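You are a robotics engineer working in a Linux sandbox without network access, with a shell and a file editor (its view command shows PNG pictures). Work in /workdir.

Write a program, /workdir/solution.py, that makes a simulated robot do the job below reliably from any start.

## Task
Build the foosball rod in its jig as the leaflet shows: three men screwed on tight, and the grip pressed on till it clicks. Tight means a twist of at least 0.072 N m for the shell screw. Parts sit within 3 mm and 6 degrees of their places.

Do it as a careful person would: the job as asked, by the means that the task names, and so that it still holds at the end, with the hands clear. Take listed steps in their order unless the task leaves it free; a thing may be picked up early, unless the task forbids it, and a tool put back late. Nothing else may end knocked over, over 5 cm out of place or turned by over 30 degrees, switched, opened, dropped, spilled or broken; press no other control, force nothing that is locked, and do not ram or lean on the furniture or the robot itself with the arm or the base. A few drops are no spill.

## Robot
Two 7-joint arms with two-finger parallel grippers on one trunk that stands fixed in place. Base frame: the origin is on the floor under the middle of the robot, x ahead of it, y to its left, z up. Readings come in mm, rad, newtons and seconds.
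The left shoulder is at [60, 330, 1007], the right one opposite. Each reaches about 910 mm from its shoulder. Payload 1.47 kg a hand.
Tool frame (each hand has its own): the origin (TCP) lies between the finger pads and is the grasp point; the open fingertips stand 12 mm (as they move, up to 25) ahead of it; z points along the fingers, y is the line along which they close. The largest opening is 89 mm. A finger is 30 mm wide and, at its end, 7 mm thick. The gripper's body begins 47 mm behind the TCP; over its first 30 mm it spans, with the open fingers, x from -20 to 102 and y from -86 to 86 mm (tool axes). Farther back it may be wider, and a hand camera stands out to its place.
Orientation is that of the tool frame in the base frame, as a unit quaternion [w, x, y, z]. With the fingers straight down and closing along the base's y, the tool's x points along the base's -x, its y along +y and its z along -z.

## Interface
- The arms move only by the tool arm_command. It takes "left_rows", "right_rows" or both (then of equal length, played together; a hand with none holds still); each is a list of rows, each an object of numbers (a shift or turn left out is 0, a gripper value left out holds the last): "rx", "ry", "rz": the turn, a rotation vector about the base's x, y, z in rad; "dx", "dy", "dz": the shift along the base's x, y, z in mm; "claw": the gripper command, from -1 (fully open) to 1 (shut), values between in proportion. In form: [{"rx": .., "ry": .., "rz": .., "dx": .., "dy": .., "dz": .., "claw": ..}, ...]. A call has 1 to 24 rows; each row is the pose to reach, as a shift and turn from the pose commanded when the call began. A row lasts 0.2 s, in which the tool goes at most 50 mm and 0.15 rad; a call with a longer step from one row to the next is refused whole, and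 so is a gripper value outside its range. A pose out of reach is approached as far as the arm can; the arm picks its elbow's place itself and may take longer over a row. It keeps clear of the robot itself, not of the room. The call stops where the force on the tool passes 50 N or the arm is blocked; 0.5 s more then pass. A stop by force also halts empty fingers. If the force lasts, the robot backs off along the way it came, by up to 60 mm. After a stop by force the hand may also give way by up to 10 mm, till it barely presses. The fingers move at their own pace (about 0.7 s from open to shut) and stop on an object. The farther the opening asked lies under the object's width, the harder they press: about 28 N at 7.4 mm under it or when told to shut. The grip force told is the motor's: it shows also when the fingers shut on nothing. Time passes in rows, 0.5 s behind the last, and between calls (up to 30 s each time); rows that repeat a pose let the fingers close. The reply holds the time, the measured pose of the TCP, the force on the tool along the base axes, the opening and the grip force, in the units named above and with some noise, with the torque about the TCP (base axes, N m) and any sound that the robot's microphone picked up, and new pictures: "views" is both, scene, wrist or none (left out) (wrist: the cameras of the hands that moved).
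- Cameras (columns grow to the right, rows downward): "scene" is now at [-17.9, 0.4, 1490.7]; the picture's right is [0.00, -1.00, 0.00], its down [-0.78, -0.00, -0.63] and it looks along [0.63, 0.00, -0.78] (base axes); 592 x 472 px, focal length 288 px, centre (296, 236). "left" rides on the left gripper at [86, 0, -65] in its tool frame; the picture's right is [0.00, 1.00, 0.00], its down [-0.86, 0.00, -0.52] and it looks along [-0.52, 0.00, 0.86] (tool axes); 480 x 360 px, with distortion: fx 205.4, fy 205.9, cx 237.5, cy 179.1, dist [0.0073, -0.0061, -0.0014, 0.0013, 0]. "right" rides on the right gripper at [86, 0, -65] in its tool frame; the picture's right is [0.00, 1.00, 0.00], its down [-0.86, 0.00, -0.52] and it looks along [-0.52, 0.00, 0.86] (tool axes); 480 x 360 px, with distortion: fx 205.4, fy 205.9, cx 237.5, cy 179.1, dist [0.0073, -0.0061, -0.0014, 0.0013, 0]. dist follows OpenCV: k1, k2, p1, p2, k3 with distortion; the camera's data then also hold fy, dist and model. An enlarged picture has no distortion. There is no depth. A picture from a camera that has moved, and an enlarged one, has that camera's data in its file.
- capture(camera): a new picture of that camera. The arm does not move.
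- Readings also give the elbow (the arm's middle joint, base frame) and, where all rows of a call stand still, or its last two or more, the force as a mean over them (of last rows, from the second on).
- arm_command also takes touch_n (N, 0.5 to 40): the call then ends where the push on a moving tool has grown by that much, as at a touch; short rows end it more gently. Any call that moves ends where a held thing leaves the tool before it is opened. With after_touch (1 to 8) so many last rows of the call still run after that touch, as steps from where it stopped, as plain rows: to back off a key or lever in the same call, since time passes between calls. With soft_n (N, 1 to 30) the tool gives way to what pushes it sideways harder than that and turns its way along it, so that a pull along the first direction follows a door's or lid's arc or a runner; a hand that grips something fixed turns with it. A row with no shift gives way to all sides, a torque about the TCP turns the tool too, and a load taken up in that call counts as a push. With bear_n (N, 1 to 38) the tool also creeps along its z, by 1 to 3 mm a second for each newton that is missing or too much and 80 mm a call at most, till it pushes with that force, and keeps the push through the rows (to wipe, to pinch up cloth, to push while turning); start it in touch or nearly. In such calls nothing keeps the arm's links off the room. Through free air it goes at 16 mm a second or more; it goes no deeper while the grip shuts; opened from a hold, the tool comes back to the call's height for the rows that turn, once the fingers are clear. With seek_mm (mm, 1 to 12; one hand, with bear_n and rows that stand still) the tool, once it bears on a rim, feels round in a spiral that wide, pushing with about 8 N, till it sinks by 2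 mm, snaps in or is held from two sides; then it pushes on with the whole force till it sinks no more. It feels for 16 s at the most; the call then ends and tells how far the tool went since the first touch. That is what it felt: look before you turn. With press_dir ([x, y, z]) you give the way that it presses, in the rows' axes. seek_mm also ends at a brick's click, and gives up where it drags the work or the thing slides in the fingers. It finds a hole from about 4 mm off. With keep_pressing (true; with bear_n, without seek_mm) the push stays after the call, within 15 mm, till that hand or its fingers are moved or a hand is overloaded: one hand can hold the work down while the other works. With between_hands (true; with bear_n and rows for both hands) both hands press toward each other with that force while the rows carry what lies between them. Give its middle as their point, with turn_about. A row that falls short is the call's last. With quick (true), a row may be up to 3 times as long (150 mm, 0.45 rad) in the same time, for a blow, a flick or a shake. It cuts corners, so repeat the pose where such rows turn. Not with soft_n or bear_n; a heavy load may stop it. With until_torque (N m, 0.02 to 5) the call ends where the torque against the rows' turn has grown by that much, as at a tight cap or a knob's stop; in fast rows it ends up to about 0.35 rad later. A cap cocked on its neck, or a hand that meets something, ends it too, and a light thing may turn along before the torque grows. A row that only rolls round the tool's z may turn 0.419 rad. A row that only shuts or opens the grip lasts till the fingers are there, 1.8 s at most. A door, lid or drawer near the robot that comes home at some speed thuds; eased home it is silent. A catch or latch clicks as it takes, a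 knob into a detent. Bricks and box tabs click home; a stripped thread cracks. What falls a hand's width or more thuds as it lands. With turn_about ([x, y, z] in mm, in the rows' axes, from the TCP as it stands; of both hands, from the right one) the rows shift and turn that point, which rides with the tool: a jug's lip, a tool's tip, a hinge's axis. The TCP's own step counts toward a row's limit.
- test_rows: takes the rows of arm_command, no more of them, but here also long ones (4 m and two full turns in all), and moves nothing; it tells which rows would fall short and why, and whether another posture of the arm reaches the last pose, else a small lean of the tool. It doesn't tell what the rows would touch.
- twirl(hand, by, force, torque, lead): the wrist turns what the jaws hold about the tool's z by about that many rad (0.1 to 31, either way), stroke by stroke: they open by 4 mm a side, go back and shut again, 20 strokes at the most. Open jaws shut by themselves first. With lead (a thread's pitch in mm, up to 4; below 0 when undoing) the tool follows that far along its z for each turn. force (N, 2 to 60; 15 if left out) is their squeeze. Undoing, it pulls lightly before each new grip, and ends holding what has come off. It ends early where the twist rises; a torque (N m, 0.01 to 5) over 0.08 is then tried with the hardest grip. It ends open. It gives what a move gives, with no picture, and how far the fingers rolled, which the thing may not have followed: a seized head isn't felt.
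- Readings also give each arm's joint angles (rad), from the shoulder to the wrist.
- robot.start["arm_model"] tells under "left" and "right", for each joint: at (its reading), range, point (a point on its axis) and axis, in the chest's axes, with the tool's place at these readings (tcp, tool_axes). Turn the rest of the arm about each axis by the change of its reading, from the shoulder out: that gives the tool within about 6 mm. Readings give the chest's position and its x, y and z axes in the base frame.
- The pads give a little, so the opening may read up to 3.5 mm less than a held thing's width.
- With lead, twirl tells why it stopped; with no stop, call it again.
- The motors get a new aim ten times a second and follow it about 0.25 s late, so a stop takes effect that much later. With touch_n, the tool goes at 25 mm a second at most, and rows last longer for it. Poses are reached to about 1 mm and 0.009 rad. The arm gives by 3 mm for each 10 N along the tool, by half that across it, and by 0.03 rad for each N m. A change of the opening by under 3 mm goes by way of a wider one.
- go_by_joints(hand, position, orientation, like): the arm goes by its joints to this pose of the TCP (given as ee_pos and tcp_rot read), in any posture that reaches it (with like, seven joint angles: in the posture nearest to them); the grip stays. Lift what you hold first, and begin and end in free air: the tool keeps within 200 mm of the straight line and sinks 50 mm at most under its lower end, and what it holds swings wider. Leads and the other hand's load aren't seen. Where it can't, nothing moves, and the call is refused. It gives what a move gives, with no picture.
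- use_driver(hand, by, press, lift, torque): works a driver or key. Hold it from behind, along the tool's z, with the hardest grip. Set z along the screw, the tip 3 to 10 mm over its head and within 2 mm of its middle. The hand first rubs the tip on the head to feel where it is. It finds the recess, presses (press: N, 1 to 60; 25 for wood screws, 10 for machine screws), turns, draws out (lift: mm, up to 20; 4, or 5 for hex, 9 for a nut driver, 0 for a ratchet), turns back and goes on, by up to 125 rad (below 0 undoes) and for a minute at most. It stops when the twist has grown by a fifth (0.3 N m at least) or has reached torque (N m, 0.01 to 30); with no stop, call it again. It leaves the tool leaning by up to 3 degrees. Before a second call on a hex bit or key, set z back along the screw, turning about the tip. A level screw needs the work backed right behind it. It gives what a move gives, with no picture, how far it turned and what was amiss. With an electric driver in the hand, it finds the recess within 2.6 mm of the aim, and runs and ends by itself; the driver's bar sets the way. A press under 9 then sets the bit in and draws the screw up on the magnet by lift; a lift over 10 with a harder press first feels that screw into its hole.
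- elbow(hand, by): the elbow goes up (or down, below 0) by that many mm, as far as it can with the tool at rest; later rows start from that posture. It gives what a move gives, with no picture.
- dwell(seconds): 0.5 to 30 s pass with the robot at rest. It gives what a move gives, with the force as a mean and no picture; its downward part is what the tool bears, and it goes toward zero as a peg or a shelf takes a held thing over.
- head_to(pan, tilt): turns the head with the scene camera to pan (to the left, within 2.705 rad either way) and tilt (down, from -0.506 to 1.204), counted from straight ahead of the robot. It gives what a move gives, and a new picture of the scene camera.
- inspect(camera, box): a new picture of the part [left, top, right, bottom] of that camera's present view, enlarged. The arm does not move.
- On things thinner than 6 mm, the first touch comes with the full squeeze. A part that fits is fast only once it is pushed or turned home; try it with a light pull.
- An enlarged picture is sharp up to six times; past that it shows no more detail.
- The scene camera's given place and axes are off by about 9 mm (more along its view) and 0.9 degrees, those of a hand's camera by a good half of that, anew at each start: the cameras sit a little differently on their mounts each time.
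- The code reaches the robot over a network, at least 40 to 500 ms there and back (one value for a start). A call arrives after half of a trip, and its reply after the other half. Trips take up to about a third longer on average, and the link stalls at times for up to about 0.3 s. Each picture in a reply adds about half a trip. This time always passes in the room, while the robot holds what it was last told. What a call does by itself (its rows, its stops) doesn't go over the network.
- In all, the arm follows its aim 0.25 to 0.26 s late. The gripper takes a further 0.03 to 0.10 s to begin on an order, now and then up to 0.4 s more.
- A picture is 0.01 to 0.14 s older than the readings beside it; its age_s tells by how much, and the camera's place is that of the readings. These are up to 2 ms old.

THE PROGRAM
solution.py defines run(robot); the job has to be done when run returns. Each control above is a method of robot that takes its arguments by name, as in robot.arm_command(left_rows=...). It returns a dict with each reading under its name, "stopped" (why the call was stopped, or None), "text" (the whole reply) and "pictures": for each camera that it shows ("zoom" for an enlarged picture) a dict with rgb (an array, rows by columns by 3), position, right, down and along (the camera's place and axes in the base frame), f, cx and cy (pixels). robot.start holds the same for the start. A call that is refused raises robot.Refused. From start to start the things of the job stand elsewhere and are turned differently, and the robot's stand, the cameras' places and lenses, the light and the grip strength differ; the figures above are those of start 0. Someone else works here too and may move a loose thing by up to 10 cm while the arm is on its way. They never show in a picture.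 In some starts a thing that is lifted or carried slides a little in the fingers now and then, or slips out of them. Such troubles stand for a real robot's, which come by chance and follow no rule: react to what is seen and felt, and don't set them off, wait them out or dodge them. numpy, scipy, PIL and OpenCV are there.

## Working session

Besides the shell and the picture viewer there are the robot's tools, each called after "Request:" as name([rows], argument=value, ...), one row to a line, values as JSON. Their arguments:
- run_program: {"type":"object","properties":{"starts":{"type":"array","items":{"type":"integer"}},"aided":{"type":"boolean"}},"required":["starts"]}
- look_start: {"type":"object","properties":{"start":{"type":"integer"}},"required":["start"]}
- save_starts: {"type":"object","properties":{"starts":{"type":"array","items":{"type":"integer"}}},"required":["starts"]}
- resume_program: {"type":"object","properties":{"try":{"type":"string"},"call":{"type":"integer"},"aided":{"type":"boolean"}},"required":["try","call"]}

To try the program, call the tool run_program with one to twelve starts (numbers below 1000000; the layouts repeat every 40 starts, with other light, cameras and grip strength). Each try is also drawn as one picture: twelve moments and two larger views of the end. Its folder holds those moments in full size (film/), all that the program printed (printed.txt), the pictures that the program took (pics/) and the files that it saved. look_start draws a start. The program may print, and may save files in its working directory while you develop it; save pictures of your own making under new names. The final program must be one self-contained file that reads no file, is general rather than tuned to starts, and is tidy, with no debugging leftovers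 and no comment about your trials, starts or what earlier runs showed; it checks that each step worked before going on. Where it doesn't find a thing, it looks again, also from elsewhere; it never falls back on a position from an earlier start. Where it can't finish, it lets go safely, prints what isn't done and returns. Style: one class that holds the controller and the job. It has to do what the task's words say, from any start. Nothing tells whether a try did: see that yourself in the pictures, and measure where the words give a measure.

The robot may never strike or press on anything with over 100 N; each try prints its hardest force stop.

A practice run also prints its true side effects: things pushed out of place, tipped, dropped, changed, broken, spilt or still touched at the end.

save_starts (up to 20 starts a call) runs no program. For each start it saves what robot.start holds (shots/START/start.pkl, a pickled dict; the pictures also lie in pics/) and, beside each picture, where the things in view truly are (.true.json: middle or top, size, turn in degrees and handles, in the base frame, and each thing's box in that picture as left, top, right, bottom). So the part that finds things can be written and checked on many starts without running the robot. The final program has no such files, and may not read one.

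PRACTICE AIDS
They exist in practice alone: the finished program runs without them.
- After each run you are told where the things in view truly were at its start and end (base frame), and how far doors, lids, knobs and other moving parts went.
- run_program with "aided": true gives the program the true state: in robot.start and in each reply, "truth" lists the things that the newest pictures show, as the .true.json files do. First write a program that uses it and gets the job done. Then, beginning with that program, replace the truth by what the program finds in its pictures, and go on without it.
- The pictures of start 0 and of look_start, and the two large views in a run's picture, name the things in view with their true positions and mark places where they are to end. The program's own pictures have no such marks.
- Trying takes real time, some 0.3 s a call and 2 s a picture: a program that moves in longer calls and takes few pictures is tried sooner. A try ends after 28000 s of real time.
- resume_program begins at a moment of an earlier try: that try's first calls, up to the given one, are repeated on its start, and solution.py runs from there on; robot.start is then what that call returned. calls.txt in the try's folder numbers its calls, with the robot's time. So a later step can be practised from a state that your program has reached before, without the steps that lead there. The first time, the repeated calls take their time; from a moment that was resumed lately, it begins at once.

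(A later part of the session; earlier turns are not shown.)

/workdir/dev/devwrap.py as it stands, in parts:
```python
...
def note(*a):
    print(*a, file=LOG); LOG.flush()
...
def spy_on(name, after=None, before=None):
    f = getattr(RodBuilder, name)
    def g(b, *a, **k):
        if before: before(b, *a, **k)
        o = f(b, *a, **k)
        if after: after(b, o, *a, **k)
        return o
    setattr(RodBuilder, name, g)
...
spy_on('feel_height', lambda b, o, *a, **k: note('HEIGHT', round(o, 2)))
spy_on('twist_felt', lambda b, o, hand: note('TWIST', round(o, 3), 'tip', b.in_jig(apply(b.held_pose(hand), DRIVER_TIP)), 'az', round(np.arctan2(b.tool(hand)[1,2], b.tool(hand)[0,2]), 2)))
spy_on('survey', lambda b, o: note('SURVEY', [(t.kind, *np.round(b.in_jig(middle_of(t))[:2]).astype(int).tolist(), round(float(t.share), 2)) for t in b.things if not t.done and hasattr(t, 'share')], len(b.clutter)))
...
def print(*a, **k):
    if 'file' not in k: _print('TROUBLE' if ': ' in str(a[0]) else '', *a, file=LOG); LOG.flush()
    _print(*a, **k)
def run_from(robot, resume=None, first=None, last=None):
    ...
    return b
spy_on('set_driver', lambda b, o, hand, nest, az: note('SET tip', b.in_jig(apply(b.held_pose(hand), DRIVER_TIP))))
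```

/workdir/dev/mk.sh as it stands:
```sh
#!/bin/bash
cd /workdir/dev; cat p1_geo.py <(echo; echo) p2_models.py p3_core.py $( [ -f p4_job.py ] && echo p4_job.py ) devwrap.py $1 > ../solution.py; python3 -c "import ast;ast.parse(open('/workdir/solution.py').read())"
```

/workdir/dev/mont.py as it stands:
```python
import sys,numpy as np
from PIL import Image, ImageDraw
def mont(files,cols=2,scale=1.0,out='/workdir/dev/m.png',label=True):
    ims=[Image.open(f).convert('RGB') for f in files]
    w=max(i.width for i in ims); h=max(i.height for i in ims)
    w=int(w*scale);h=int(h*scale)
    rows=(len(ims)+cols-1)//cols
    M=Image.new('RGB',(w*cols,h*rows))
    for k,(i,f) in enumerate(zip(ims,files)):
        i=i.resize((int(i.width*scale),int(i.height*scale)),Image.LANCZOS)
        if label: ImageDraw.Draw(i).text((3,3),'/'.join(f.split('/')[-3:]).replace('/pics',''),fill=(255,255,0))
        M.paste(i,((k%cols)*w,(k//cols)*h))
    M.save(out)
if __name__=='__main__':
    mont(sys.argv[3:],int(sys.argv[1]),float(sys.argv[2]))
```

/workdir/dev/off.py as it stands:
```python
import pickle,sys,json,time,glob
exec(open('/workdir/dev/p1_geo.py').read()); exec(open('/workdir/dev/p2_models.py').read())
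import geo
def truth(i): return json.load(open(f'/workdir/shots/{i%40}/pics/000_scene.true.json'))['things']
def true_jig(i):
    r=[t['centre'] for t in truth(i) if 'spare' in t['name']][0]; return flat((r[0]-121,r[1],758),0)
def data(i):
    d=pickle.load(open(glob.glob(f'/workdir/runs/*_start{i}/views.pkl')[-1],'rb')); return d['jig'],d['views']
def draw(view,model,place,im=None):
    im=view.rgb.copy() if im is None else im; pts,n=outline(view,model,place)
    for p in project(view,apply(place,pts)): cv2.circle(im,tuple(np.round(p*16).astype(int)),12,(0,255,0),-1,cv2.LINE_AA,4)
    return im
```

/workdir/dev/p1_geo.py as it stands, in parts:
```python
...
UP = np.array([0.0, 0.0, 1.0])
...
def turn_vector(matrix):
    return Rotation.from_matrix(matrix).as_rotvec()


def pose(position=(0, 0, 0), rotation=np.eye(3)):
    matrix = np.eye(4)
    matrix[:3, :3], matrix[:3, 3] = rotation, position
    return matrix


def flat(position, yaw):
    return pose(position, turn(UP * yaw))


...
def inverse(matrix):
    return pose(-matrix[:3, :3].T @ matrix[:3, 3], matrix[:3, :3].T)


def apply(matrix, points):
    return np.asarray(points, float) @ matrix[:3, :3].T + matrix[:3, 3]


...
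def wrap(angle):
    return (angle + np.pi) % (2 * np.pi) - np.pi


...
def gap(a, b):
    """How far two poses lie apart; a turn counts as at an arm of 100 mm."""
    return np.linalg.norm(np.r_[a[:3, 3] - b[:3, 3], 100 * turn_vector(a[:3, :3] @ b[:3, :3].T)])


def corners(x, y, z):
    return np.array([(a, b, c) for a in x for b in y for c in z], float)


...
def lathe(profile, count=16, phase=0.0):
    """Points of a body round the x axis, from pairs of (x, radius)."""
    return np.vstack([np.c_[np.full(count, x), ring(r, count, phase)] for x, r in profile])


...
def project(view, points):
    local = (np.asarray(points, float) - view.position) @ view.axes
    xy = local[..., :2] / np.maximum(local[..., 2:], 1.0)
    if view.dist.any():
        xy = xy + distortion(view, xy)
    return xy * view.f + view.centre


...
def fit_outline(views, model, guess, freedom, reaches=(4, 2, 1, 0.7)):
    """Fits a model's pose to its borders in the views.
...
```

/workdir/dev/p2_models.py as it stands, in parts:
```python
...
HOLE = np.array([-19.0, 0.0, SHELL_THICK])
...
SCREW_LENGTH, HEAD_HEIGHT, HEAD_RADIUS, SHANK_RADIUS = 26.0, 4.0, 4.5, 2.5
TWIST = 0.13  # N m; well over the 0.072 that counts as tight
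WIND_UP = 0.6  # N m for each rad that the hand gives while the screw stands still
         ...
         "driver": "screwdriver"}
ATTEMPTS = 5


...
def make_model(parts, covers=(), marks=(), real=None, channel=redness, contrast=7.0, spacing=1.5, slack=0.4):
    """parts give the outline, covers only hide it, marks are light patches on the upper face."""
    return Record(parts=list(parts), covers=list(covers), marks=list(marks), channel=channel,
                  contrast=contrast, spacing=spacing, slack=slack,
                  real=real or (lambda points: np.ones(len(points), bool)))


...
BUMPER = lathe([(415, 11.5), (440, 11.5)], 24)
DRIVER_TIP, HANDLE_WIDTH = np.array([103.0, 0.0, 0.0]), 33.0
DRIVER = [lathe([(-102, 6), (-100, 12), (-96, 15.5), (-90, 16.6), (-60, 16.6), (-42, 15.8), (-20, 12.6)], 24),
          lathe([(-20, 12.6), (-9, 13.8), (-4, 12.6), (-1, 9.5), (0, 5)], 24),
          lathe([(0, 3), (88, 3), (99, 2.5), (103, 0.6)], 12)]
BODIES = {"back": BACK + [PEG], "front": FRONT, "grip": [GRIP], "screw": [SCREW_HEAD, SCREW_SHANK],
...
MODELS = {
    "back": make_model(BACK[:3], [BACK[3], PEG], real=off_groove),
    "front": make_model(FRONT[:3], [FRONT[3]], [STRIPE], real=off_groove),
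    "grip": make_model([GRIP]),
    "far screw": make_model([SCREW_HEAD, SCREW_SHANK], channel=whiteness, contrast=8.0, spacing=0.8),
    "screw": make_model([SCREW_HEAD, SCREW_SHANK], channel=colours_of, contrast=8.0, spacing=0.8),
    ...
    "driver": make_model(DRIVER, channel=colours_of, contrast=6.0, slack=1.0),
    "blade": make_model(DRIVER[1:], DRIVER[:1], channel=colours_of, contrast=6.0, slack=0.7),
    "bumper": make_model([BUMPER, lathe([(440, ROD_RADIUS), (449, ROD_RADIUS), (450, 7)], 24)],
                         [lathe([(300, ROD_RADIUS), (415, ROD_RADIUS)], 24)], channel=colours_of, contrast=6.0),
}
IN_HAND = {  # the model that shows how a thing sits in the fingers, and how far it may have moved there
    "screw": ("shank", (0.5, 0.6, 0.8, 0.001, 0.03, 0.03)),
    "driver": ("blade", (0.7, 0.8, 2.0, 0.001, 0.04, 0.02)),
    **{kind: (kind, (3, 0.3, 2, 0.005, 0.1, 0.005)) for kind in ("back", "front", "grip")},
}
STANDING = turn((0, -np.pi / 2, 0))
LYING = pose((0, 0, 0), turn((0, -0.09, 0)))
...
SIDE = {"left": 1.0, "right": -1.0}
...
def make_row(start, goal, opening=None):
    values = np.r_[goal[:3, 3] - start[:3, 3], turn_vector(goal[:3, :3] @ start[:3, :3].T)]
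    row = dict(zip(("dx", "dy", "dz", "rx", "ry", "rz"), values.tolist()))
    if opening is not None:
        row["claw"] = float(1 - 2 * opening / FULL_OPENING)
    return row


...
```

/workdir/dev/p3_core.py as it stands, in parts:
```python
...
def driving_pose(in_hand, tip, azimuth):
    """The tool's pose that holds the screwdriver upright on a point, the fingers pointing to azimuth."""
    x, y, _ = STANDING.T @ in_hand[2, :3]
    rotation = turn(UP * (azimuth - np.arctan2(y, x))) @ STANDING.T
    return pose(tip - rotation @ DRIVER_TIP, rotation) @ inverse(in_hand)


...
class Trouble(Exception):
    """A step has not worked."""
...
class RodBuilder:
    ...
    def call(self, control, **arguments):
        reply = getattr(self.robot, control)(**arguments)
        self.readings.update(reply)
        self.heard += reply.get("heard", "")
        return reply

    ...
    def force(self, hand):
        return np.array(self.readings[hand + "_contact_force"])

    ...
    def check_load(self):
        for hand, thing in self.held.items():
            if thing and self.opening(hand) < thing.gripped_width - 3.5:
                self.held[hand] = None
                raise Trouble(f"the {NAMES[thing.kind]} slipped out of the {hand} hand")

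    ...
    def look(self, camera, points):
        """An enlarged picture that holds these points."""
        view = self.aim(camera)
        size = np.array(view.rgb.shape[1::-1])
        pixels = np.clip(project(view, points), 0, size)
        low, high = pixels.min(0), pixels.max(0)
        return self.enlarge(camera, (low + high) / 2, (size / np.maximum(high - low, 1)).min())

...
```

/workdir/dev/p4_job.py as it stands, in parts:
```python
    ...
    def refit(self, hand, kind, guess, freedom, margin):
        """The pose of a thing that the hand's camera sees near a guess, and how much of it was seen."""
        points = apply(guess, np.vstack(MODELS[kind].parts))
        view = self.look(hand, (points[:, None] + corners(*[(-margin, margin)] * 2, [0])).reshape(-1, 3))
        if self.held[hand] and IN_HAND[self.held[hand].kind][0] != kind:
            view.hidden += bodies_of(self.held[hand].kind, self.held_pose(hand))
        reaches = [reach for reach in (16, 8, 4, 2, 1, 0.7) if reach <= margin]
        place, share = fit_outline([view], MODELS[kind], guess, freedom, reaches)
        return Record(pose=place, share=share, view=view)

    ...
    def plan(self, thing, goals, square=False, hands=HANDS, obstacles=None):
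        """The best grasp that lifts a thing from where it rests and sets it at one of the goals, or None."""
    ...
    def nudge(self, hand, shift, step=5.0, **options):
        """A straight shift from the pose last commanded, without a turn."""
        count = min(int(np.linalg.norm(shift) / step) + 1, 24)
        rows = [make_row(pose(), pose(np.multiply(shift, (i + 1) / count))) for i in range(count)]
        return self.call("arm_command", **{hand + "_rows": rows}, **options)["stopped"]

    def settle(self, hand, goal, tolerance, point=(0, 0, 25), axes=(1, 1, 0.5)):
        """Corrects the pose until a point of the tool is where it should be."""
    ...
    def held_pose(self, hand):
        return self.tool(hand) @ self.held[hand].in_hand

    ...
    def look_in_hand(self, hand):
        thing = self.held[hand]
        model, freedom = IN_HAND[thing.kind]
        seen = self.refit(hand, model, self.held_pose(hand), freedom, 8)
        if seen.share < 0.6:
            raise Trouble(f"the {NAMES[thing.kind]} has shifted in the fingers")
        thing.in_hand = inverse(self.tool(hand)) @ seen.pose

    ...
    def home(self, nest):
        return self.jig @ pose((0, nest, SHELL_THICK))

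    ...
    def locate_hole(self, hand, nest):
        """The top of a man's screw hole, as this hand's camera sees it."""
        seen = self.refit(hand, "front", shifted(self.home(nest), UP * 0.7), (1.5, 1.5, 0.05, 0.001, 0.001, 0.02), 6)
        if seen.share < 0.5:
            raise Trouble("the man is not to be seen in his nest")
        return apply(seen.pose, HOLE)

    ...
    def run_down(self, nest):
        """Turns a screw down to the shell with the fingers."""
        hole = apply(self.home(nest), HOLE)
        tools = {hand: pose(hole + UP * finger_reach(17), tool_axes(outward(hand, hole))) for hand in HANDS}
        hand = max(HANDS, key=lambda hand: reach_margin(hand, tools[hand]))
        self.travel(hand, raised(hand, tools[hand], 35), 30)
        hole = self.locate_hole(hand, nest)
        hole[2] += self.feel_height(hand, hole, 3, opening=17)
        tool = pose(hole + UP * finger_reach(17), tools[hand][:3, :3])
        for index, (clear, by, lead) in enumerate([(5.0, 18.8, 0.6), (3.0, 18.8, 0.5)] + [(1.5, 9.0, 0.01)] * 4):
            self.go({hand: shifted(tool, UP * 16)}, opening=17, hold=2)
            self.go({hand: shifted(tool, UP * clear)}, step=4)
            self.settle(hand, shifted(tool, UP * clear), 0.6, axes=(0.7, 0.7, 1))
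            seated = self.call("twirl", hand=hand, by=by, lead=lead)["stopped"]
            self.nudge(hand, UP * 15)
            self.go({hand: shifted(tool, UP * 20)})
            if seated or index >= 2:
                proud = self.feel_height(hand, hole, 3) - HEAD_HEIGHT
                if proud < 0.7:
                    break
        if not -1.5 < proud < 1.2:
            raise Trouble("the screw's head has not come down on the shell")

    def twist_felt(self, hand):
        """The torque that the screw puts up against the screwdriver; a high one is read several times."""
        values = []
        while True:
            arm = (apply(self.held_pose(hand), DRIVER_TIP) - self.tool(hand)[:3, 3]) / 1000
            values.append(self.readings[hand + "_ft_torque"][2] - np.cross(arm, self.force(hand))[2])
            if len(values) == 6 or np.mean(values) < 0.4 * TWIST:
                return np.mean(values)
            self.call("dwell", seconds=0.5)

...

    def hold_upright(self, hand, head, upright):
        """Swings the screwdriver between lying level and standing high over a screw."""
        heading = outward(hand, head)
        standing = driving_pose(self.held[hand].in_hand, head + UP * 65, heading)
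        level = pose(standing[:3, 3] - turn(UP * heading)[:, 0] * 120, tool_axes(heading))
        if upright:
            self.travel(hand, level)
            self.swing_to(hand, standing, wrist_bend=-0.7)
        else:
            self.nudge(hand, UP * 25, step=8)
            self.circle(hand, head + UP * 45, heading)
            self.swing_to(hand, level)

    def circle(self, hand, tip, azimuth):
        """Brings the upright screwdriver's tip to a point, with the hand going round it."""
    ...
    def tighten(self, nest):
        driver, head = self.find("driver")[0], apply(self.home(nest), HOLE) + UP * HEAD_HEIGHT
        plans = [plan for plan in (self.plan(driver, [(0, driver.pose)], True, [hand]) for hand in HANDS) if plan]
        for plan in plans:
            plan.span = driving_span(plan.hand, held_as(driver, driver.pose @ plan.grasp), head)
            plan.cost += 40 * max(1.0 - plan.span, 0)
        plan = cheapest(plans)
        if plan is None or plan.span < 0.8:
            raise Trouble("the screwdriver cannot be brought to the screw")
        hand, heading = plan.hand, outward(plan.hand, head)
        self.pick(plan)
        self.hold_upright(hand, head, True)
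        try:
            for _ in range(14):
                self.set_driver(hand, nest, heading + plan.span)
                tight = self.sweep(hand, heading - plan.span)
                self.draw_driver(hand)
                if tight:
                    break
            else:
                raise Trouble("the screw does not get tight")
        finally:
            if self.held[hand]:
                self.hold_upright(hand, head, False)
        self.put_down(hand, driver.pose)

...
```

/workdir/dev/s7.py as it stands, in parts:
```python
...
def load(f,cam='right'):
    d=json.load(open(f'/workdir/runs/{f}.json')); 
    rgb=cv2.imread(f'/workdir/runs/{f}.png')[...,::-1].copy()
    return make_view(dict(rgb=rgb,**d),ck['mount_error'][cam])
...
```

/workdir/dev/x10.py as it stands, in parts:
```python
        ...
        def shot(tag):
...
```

View /workdir/dev/m.png

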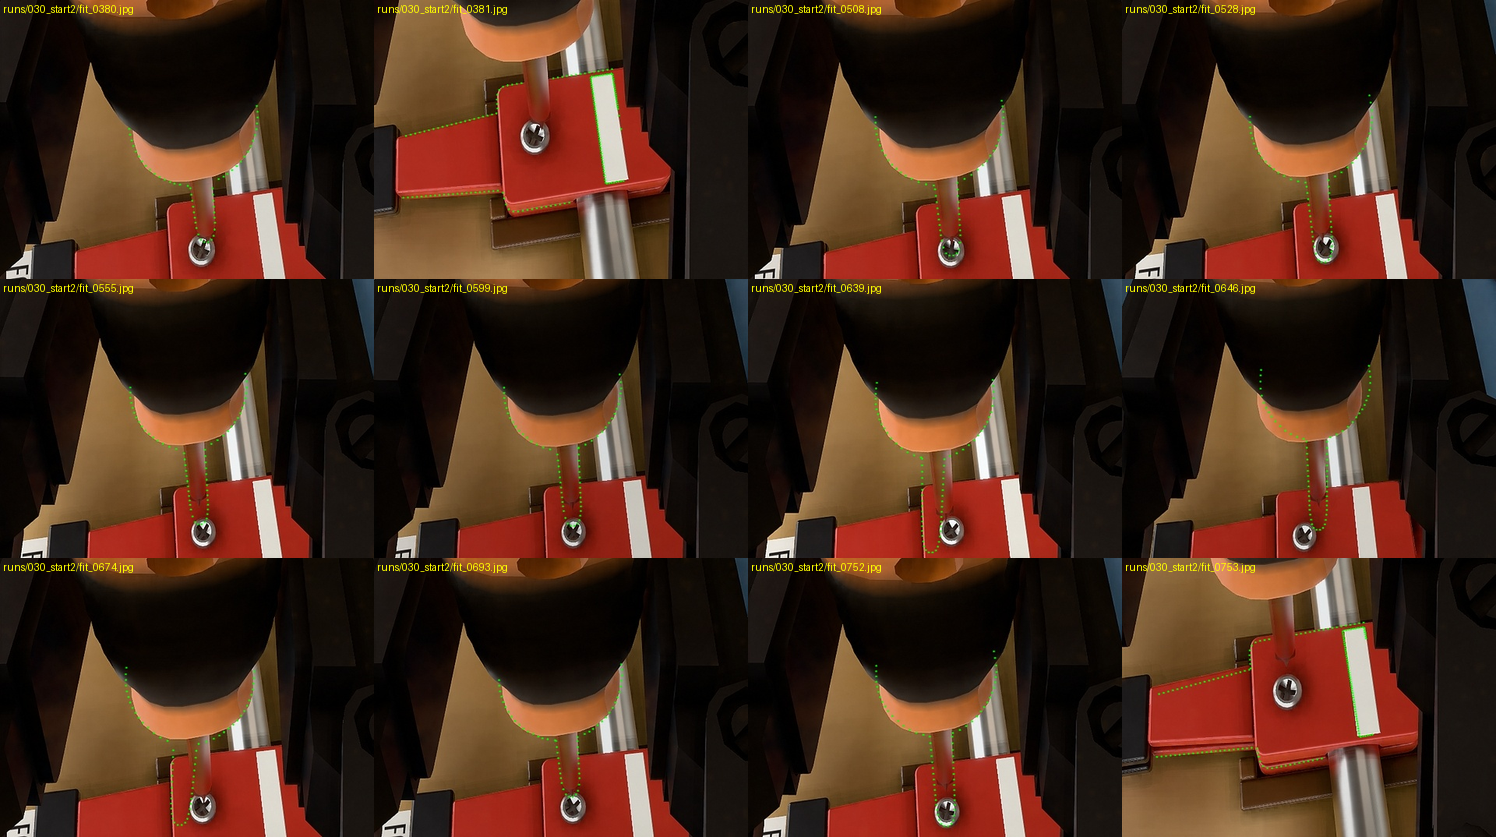

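```bash
cd /workdir/dev; cat > s12.py <<'E'
from off import *
np.set_printoptions(suppress=True,precision=2,linewidth=200)
fs=[f for f in sorted(glob.glob('/workdir/runs/02[89]_start2/fit_*.pkl')) if pickle.load(open(f,'rb'))[1]=='driver']
D=[(f,)+pickle.load(open(f,'rb')) for f in fs]; D=[d for d in D if d[3][2,3]>d[5][2,3]+50]
def cam(v):
    return pose(v.position,v.axes)
# zoom views have their own axes? use position + original
g0=inverse(cam(D[0][1]))@D[0][3]
print([np.round(np.degrees(np.linalg.norm(turn_vector((inverse(cam(d[1]))@d[3])[:3,:3]@g0[:3,:3].T))),1) for d in D])
out=[]
for f,view,kind,guess,place,jig in D:
    g=cam(view)@g0
    s=f[-22:-4]
    for m in (MODELS['driver'],make_model(DRIVER[:2],DRIVER[2:],channel=colours_of,contrast=6.0,slack=0.6)):
      for reaches in ((3,2,1,.7),):
        p,sh=fit_outline([view],m,g,(0.7,0.8,2,0.001,0.02,0.01),reaches)
        d=inverse(g)@p
        s+=f' | {sh:.2f} {d[:3,3]} tip {apply(d,DRIVER_TIP)-DRIVER_TIP}'
    print(s)
    im=draw(view,m,p); cv2.imwrite(f'/tmp/s_{len(out)}.png',im[...,::-1]); out.append(f'/tmp/s_{len(out)}.png')
import mont; mont.mont(out[:1]+out[5:8],2,1.3)
E
python3 s12.py
```

```text
[np.float64(0.0), np.float64(0.2), np.float64(0.2), np.float64(0.8), np.float64(0.8), np.float64(0.6), np.float64(2.7), np.float64(2.3), np.float64(0.1), np.float64(0.3), np.float64(0.2), np.float64(0.1)]
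28_start2/fit_0379 | 0.94 [-0.25  0.71 -1.51] tip [-0.25  0.81 -1.66] | 0.80 [-0.61  0.94 -1.55] tip [-0.62  1.32 -2.25]
28_start2/fit_0404 | 0.94 [-0.61  0.94 -1.56] tip [-0.61  1.42 -1.38] | 0.82 [-0.57  0.8  -1.7 ] tip [-0.57  1.09 -1.76]
28_start2/fit_0432 | 0.86 [-0.27  1.63 -0.71] tip [-0.31  3.12  1.66] | 0.82 [-0.92  1.26 -1.82] tip [-0.92  2.31 -1.9 ]
28_start2/fit_0458 | 0.91 [-0.93  1.2  -1.98] tip [-0.93  2.07 -1.49] | 0.80 [-1.18  1.03 -2.14] tip [-1.18  1.68 -2.23]
28_start2/fit_0480 | 0.89 [-1.52  1.2  -2.25] tip [-1.52  2.11 -2.2 ] | 0.81 [-1.57  1.14 -2.35] tip [-1.58  1.97 -2.65]
28_start2/fit_0505 | 0.63 [-1.95  0.62  0.25] tip [-2.    1.31  3.31] | 0.60 [-2.16  0.48  0.9 ] tip [-2.23  1.07  4.46]
28_start2/fit_0536 | 0.64 [-0.96  0.83 -1.73] tip [-1.    1.24  1.3 ] | 0.46 [-0.81  0.63 -2.02] tip [-0.83  0.95  0.  ]
28_start2/fit_0559 | 0.32 [-0.76 -0.26 -0.35] tip [-0.76  0.76 -0.68] | 0.22 [-0.88  0.16 -0.1 ] tip [-0.89  0.94  1.62]
28_start2/fit_0588 | 0.94 [-0.13  0.7  -1.13] tip [-0.13  0.81 -1.46] | 0.85 [-0.4   0.96 -1.32] tip [-0.41  1.28 -2.63]
28_start2/fit_0640 | 0.93 [-0.05  0.74 -0.38] tip [-0.07  0.89  1.38] | 0.86 [-0.57  0.84 -0.6 ] tip [-0.58  1.09 -0.01]
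28_start2/fit_0708 | 0.88 [-0.43  0.56  0.91] tip [-0.5   0.37  4.6 ] | 0.86 [-0.95  0.68  0.65] tip [-0.99  0.68  3.36]
29_start2/fit_0380 | 0.85 [-0.37  1.04 -1.02] tip [-0.37  1.75 -0.53] | 0.86 [-0.51  1.1  -1.17] tip [-0.51  1.85 -1.41]
```

View /workdir/dev/m.png

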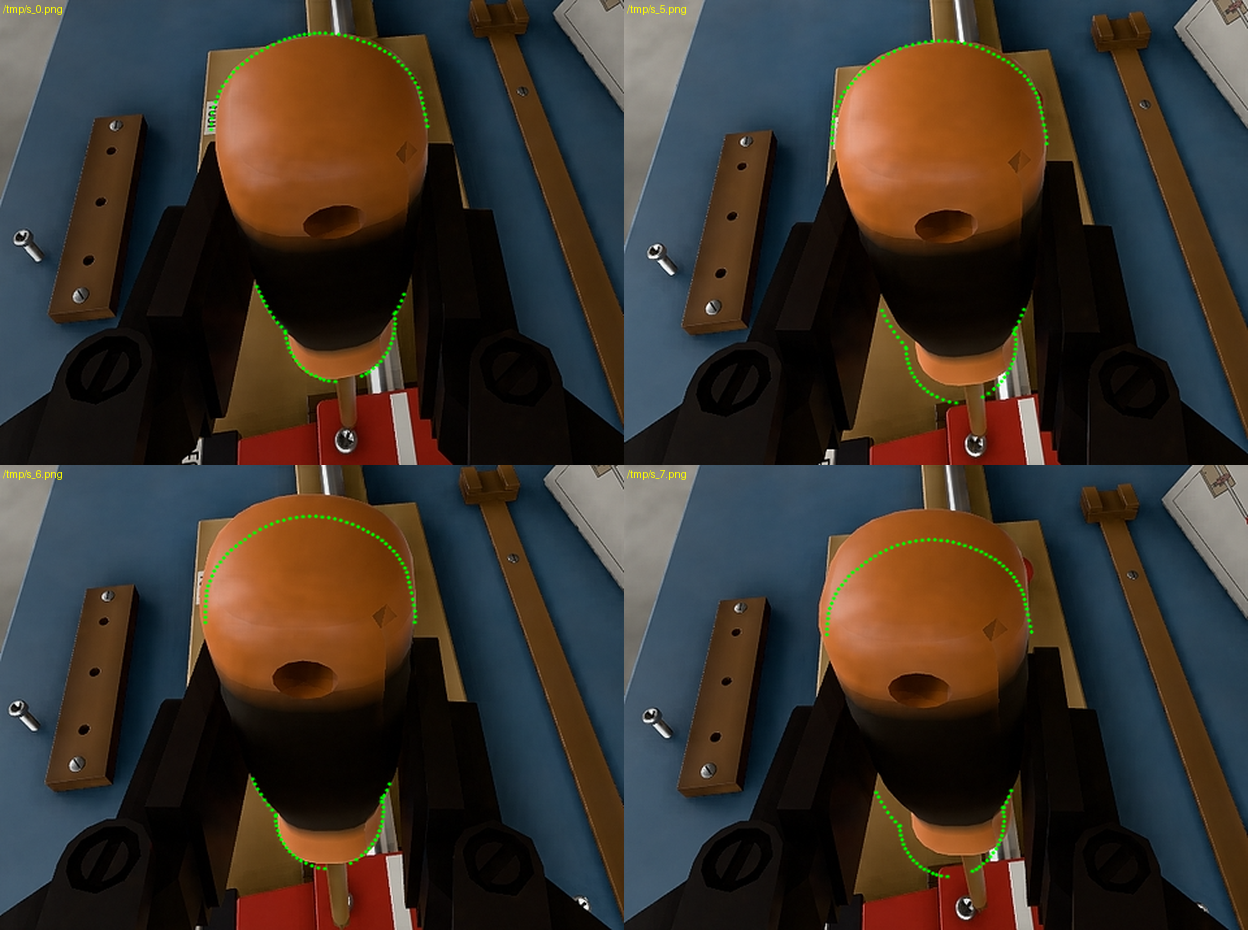

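```bash
cd /workdir/dev; cat > s12.py <<'E'
from off import *
np.set_printoptions(suppress=True,precision=2,linewidth=200)
fs=[f for f in sorted(glob.glob('/workdir/runs/02[89]_start2/fit_*.pkl')) if pickle.load(open(f,'rb'))[1]=='driver']
out=[]; acc=np.eye(4)
for f in fs:
    view,kind,guess,place,jig=pickle.load(open(f,'rb'))
    if guess[2,3]<jig[2,3]+50 or '029' in f: acc=np.eye(4)
    if guess[2,3]<jig[2,3]+50: continue
    g=guess@inverse(acc); acc=acc@inverse(guess)@place
    s=f[-22:-4]
    for m in (MODELS['driver'],make_model(DRIVER[:2],DRIVER[2:],channel=colours_of,contrast=6.0,slack=0.6)):
      for reaches in ((3,2,1,.7),):
        p,sh=fit_outline([view],m,g,(0.7,0.8,2,0.001,0.02,0.01),reaches)
        d=inverse(g)@p
        s+=f' | {sh:.2f} {d[:3,3]} tip {apply(d,DRIVER_TIP)-DRIVER_TIP}'
    print(s)
    im=draw(view,m,p); cv2.imwrite(f'/tmp/s_{len(out)}.png',im[...,::-1]); out.append(f'/tmp/s_{len(out)}.png')
import mont; mont.mont(out[:1]+out[5:7],3,1.05)
E
python3 s12.py
```

```text
28_start2/fit_0379 | 0.94 [-0.25  0.71 -1.51] tip [-0.25  0.81 -1.66] | 0.80 [-0.61  0.94 -1.55] tip [-0.62  1.32 -2.25]
28_start2/fit_0404 | 0.88 [-0.77  0.55 -1.88] tip [-0.77  0.95 -1.87] | 0.77 [-0.63  0.46 -1.96] tip [-0.63  0.69 -2.11]
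28_start2/fit_0432 | 0.86 [-0.18  1.27 -0.99] tip [-0.21  2.75  0.93] | 0.84 [-0.99  0.98 -2.02] tip [-1.    2.17 -2.42]
28_start2/fit_0458 | 0.91 [-1.01  1.19 -1.85] tip [-1.02  2.15 -1.3 ] | 0.77 [-1.13  0.88 -2.23] tip [-1.13  1.42 -2.52]
28_start2/fit_0480 | 0.89 [-1.34  0.96 -2.64] tip [-1.35  1.93 -2.39] | 0.80 [-1.73  0.84 -2.84] tip [-1.74  1.73 -3.3 ]
28_start2/fit_0505 | 0.81 [-0.9   1.72 -1.31] tip [-0.96  3.76  1.24] | 0.69 [-1.14  1.19 -2.34] tip [-1.15  2.65 -1.68]
28_start2/fit_0536 | 0.65 [-1.02  0.56 -1.84] tip [-1.06  0.94  1.18] | 0.45 [-1.19  0.43 -2.05] tip [-1.21  0.87 -0.32]
28_start2/fit_0559 | 0.30 [-0.62 -0.31 -0.62] tip [-0.63  0.58 -1.2 ] | 0.22 [-0.78 -0.07 -0.08] tip [-0.8   0.37  1.61]
28_start2/fit_0588 | 0.92 [-0.33  0.07 -1.43] tip [-0.33  0.13 -1.52] | 0.78 [-0.76  0.22 -1.61] tip [-0.77  0.45 -2.64]
28_start2/fit_0640 | 0.94 [-0.54  0.45 -0.88] tip [-0.55  0.53  0.97] | 0.79 [-1.02  0.37 -1.  ] tip [-1.03  0.39  0.08]
28_start2/fit_0708 | 0.84 [-0.52  0.17  0.45] tip [-0.58 -0.2   4.02] | 0.77 [-0.8   0.17  0.42] tip [-0.85 -0.13  3.71]
29_start2/fit_0380 | 0.93 [-0.47  1.   -1.27] tip [-0.48  1.79 -1.  ] | 0.85 [-0.59  1.   -1.39] tip [-0.59  1.84 -1.69]
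```

View /workdir/dev/m.png

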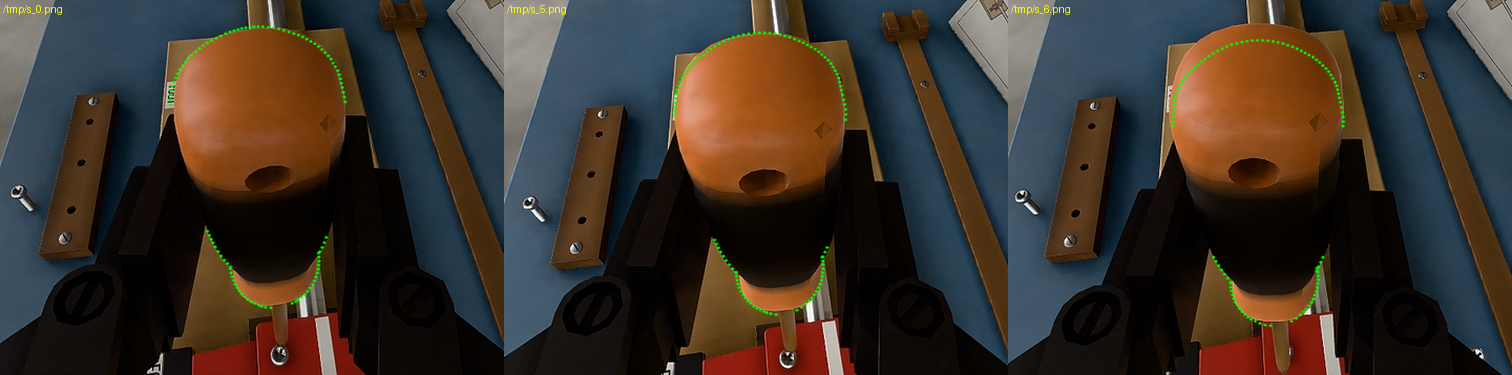

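```bash
cd /workdir/dev; python3 - <<'E'
s=open('p2_models.py').read()
s=s.replace('''    "blade": make_model(DRIVER[1:], DRIVER[:1], channel=colours_of, contrast=6.0, slack=0.7),
''','''    "blade": make_model([lathe([(55, 3), *BLADE_END], 16)], [lathe([(0, 3), (55, 3)], 16)],
                        channel=colours_of, contrast=2.5, spacing=0.8),
''')
s=s.replace('''DRIVER_TIP, HANDLE_WIDTH = np.array([103.0, 0.0, 0.0]), 33.0
''','''DRIVER_TIP, HANDLE_WIDTH = np.array([103.0, 0.0, 0.0]), 33.0
BLADE_END = [(88, 3), (99, 2.5), (103, 0.6)]
''').replace("lathe([(0, 3), (88, 3), (99, 2.5), (103, 0.6)], 12)]","lathe([(0, 3), *BLADE_END], 12)]")
a=s.index('IN_HAND = {'); b=s.index('STANDING = ')
s=s[:a]+'''IN_HAND = {  # the model that shows how a thing sits in the fingers, how freely and how far it may have moved
    "screw": ("shank", (0.5, 0.6, 0.8, 0.001, 0.03, 0.03), 4),
    "driver": ("driver", (0.7, 0.8, 2.0, 0.001, 0.03, 0.015), 4),
    **{kind: (kind, (3, 0.3, 2, 0.005, 0.1, 0.005), 8) for kind in ("back", "front", "grip")},
}
'''+s[b:]
open('p2_models.py','w').write(s)

s=open('p4_job.py').read()
s=s.replace('''        if self.held[hand] and IN_HAND[self.held[hand].kind][0] != kind:
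            view.hidden''','''        if self.held[hand] and gap(self.held_pose(hand), guess) > 1:
            view.hidden''')
s=s.replace('''        model, freedom = IN_HAND[thing.kind]
        seen = self.refit(hand, model, self.held_pose(hand), freedom, 8)
''','''        model, freedom, margin = IN_HAND[thing.kind]
        seen = self.refit(hand, model, self.held_pose(hand), freedom, margin)
''')
s=s.replace('''            seated = self.call("twirl", hand=hand, by=by, lead=lead)["stopped"]
''','''            firm = {"force": 60, "torque": 0.1} if index >= 2 else {}
            seated = self.call("twirl", hand=hand, by=by, lead=lead, **firm)["stopped"]
''').replace('''                if proud < 0.7:
                    break''','''                if proud < 0.7 and (seated or index >= 3):
                    break''')
a=s.index('    def twist_felt'); b=s.index('    def hold_upright')
s=s[:a]+'''    def twist_felt(self, hand, head):
        """The torque that the screw puts up against the screwdriver; a high one is read several times."""
        values = []
        while True:
            arm = (head - self.tool(hand)[:3, 3]) / 1000
            values.append(self.readings[hand + "_ft_torque"][2] - np.cross(arm, self.force(hand))[2])
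            if len(values) == 6 or np.mean(values) < 0.4 * TWIST:
                return np.mean(values)
            self.call("dwell", seconds=0.5)

    def turn_driver(self, hand, head, angle):
        """Circles clockwise round a screw while pressing the screwdriver into it."""
        angles = np.linspace(0, angle, int(abs(angle) / 0.04) + 2)[1:]
        self.call("arm_command", **{hand + "_rows": [make_row(pose(), flat((0, 0, 0), -a)) for a in angles]},
                  bear_n=10, press_dir=[0, 0, -1], keep_pressing=True,
                  turn_about=(head - self.tool(hand)[:3, 3]).tolist())
        self.check_load()

    def sweep(self, hand, head, last):
        """Turns the screw until the fingers point to an azimuth; tells whether it became tight on the way."""
        twist = 0.0
        while twist < TWIST:
            tool = self.tool(hand)
            left = wrap(np.arctan2(tool[1, 2], tool[0, 2]) - last)
            if left < 0.08:
                break
            self.turn_driver(hand, head, min(left, 0.3 if twist < 0.7 * TWIST else 0.2))
            twist = self.twist_felt(hand, head)
        if twist > 0.4 * TWIST:
            self.turn_driver(hand, head, -min(twist / WIND_UP, 0.35))
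        return twist >= TWIST

    def set_driver(self, hand, nest, azimuth):
        """Sets the screwdriver's tip into the screw's recess, and gives that place."""
        driver, head = self.held[hand], apply(self.home(nest), HOLE) + UP * HEAD_HEIGHT
        for _ in range(3):
            self.circle(hand, apply(self.jig, (-55, nest + 70 * (-np.sign(nest) or SIDE[hand]), 42)), azimuth)
            self.look_in_hand(hand)
            blade = self.refit(hand, "blade", self.held_pose(hand), (0.1, 0.3, 0.3, 0.001, 0.012, 0.012), 2.5)
            if blade.share > 0.6:
                driver.in_hand = inverse(self.tool(hand)) @ blade.pose
            self.circle(hand, head + UP * 12, azimuth)
            head = self.locate_hole(hand, nest) + UP * HEAD_HEIGHT
            self.circle(hand, head + UP * 5, azimuth)
            self.settle(hand, driving_pose(driver.in_hand, head + UP * 4, azimuth), 0.5, apply(driver.in_hand, DRIVER_TIP))
            self.nudge(hand, -UP * 14, step=1, touch_n=3)
            early = apply(self.held_pose(hand), DRIVER_TIP)[2] - head[2]
            if abs(early) < 2.5:
                return head
            driver.in_hand = driver.in_hand @ pose((early * (1 if early > 0 else 0.5), 0, 0))
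            self.nudge(hand, UP * 14)
        raise Trouble("the screwdriver's tip does not find the screw")

    def draw_driver(self, hand, head):
        """Takes the push off and lifts the tip out of the recess, easing it where it sticks."""
        for tries in range(6):
            if not self.nudge(hand, UP * 14, step=2, touch_n=3):
                return
            if tries % 3 == 2:
                self.turn_driver(hand, head, -0.08)
        raise Trouble("the screwdriver sticks in the screw")

'''+s[b:]
s=s.replace('''            for _ in range(14):
                self.set_driver(hand, nest, heading + plan.span)
                tight = self.sweep(hand, heading - plan.span)
                self.draw_driver(hand)
''','''            for _ in range(SWEEPS):
                head = self.set_driver(hand, nest, heading + plan.span)
                tight = self.sweep(hand, head, heading - plan.span)
                self.draw_driver(hand, head)
''')
open('p4_job.py','w').write(s)
s=open('p2_models.py').read()
s=s.replace("ATTEMPTS = 5\n","ATTEMPTS, SWEEPS = 5, 6\n")
open('p2_models.py','w').write(s)
s=open('devwrap.py').read()
s=s.replace("spy_on('twist_felt', lambda b, o, hand:","spy_on('twist_felt', lambda b, o, hand, head:")
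s=s[:s.index("spy_on('set_driver'")]
s+='''def shot(b, hand, head, tag):
    v=b.look(hand,head+corners(*[(-12,12)]*3)); c=np.round(project(v,head)).astype(int)
    o=np.clip(c-(60,75),0,(360,240)); im=cv2.resize(v.rgb[o[1]:o[1]+120,o[0]:o[0]+120],None,fx=2,fy=2,interpolation=cv2.INTER_CUBIC)
    tip=apply(b.held_pose(hand),DRIVER_TIP)
    for p,c in ((tip,(0,255,0)),(head,(0,255,255))):
        q=(project(v,p)-o+.5)*2-.5; cv2.circle(im,tuple(np.round(q).astype(int)),2,c,-1)
    cv2.imwrite(f'shot_{b.robot.n:04d}.png',im[...,::-1])
    tr=[(x['centre'],x['yaw']) for x in b.readings.get('truth',[]) if 'shell screw' in x['name'] and np.linalg.norm((x['centre']-head)[:2])<6]
    note(tag,'tip-head',tip-head,tr)
spy_on('set_driver', lambda b, o, hand, nest, az: shot(b, hand, o, 'SET'))
spy_on('sweep', lambda b, o, hand, head, az: shot(b, hand, head, 'SWEPT'))
'''
open('devwrap.py','w').write(s)
E
cat > xfull.py <<'E'
ATTEMPTS, SWEEPS = 3, 4
def run(robot):
    run_from(robot)
E
./mk.sh xfull.py; ls -ld --time-style=full-iso ../runs/02[3-8]* | awk '{print $7,$9}'; grep -h "real" ../runs/028_start4/log.txt | tail -1
```

```text
14:19:17.521508775 ../runs/023_start2
14:19:54.957510354 ../runs/023_start40
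14:19:55.353510370 ../runs/023_start41
14:19:17.389508769 ../runs/023_start43
14:18:41.193507243 ../runs/023_start44
14:19:23.905509044 ../runs/023_start45
14:18:40.653507220 ../runs/023_start46
14:18:38.217507117 ../runs/023_start47
14:19:24.549509071 ../runs/023_start48
14:18:39.977507191 ../runs/023_start49
14:25:30.285524497 ../runs/024_start2
14:45:46.553575797 ../runs/025_start2
14:48:02.909581549 ../runs/026_start2
14:52:55.901593907 ../runs/027_start0
15:36:44.445704774 ../runs/028_start2
15:13:44.373646565 ../runs/028_start4
CHECKPOINT 294 == inserting the middle screw (real 546 s)
```

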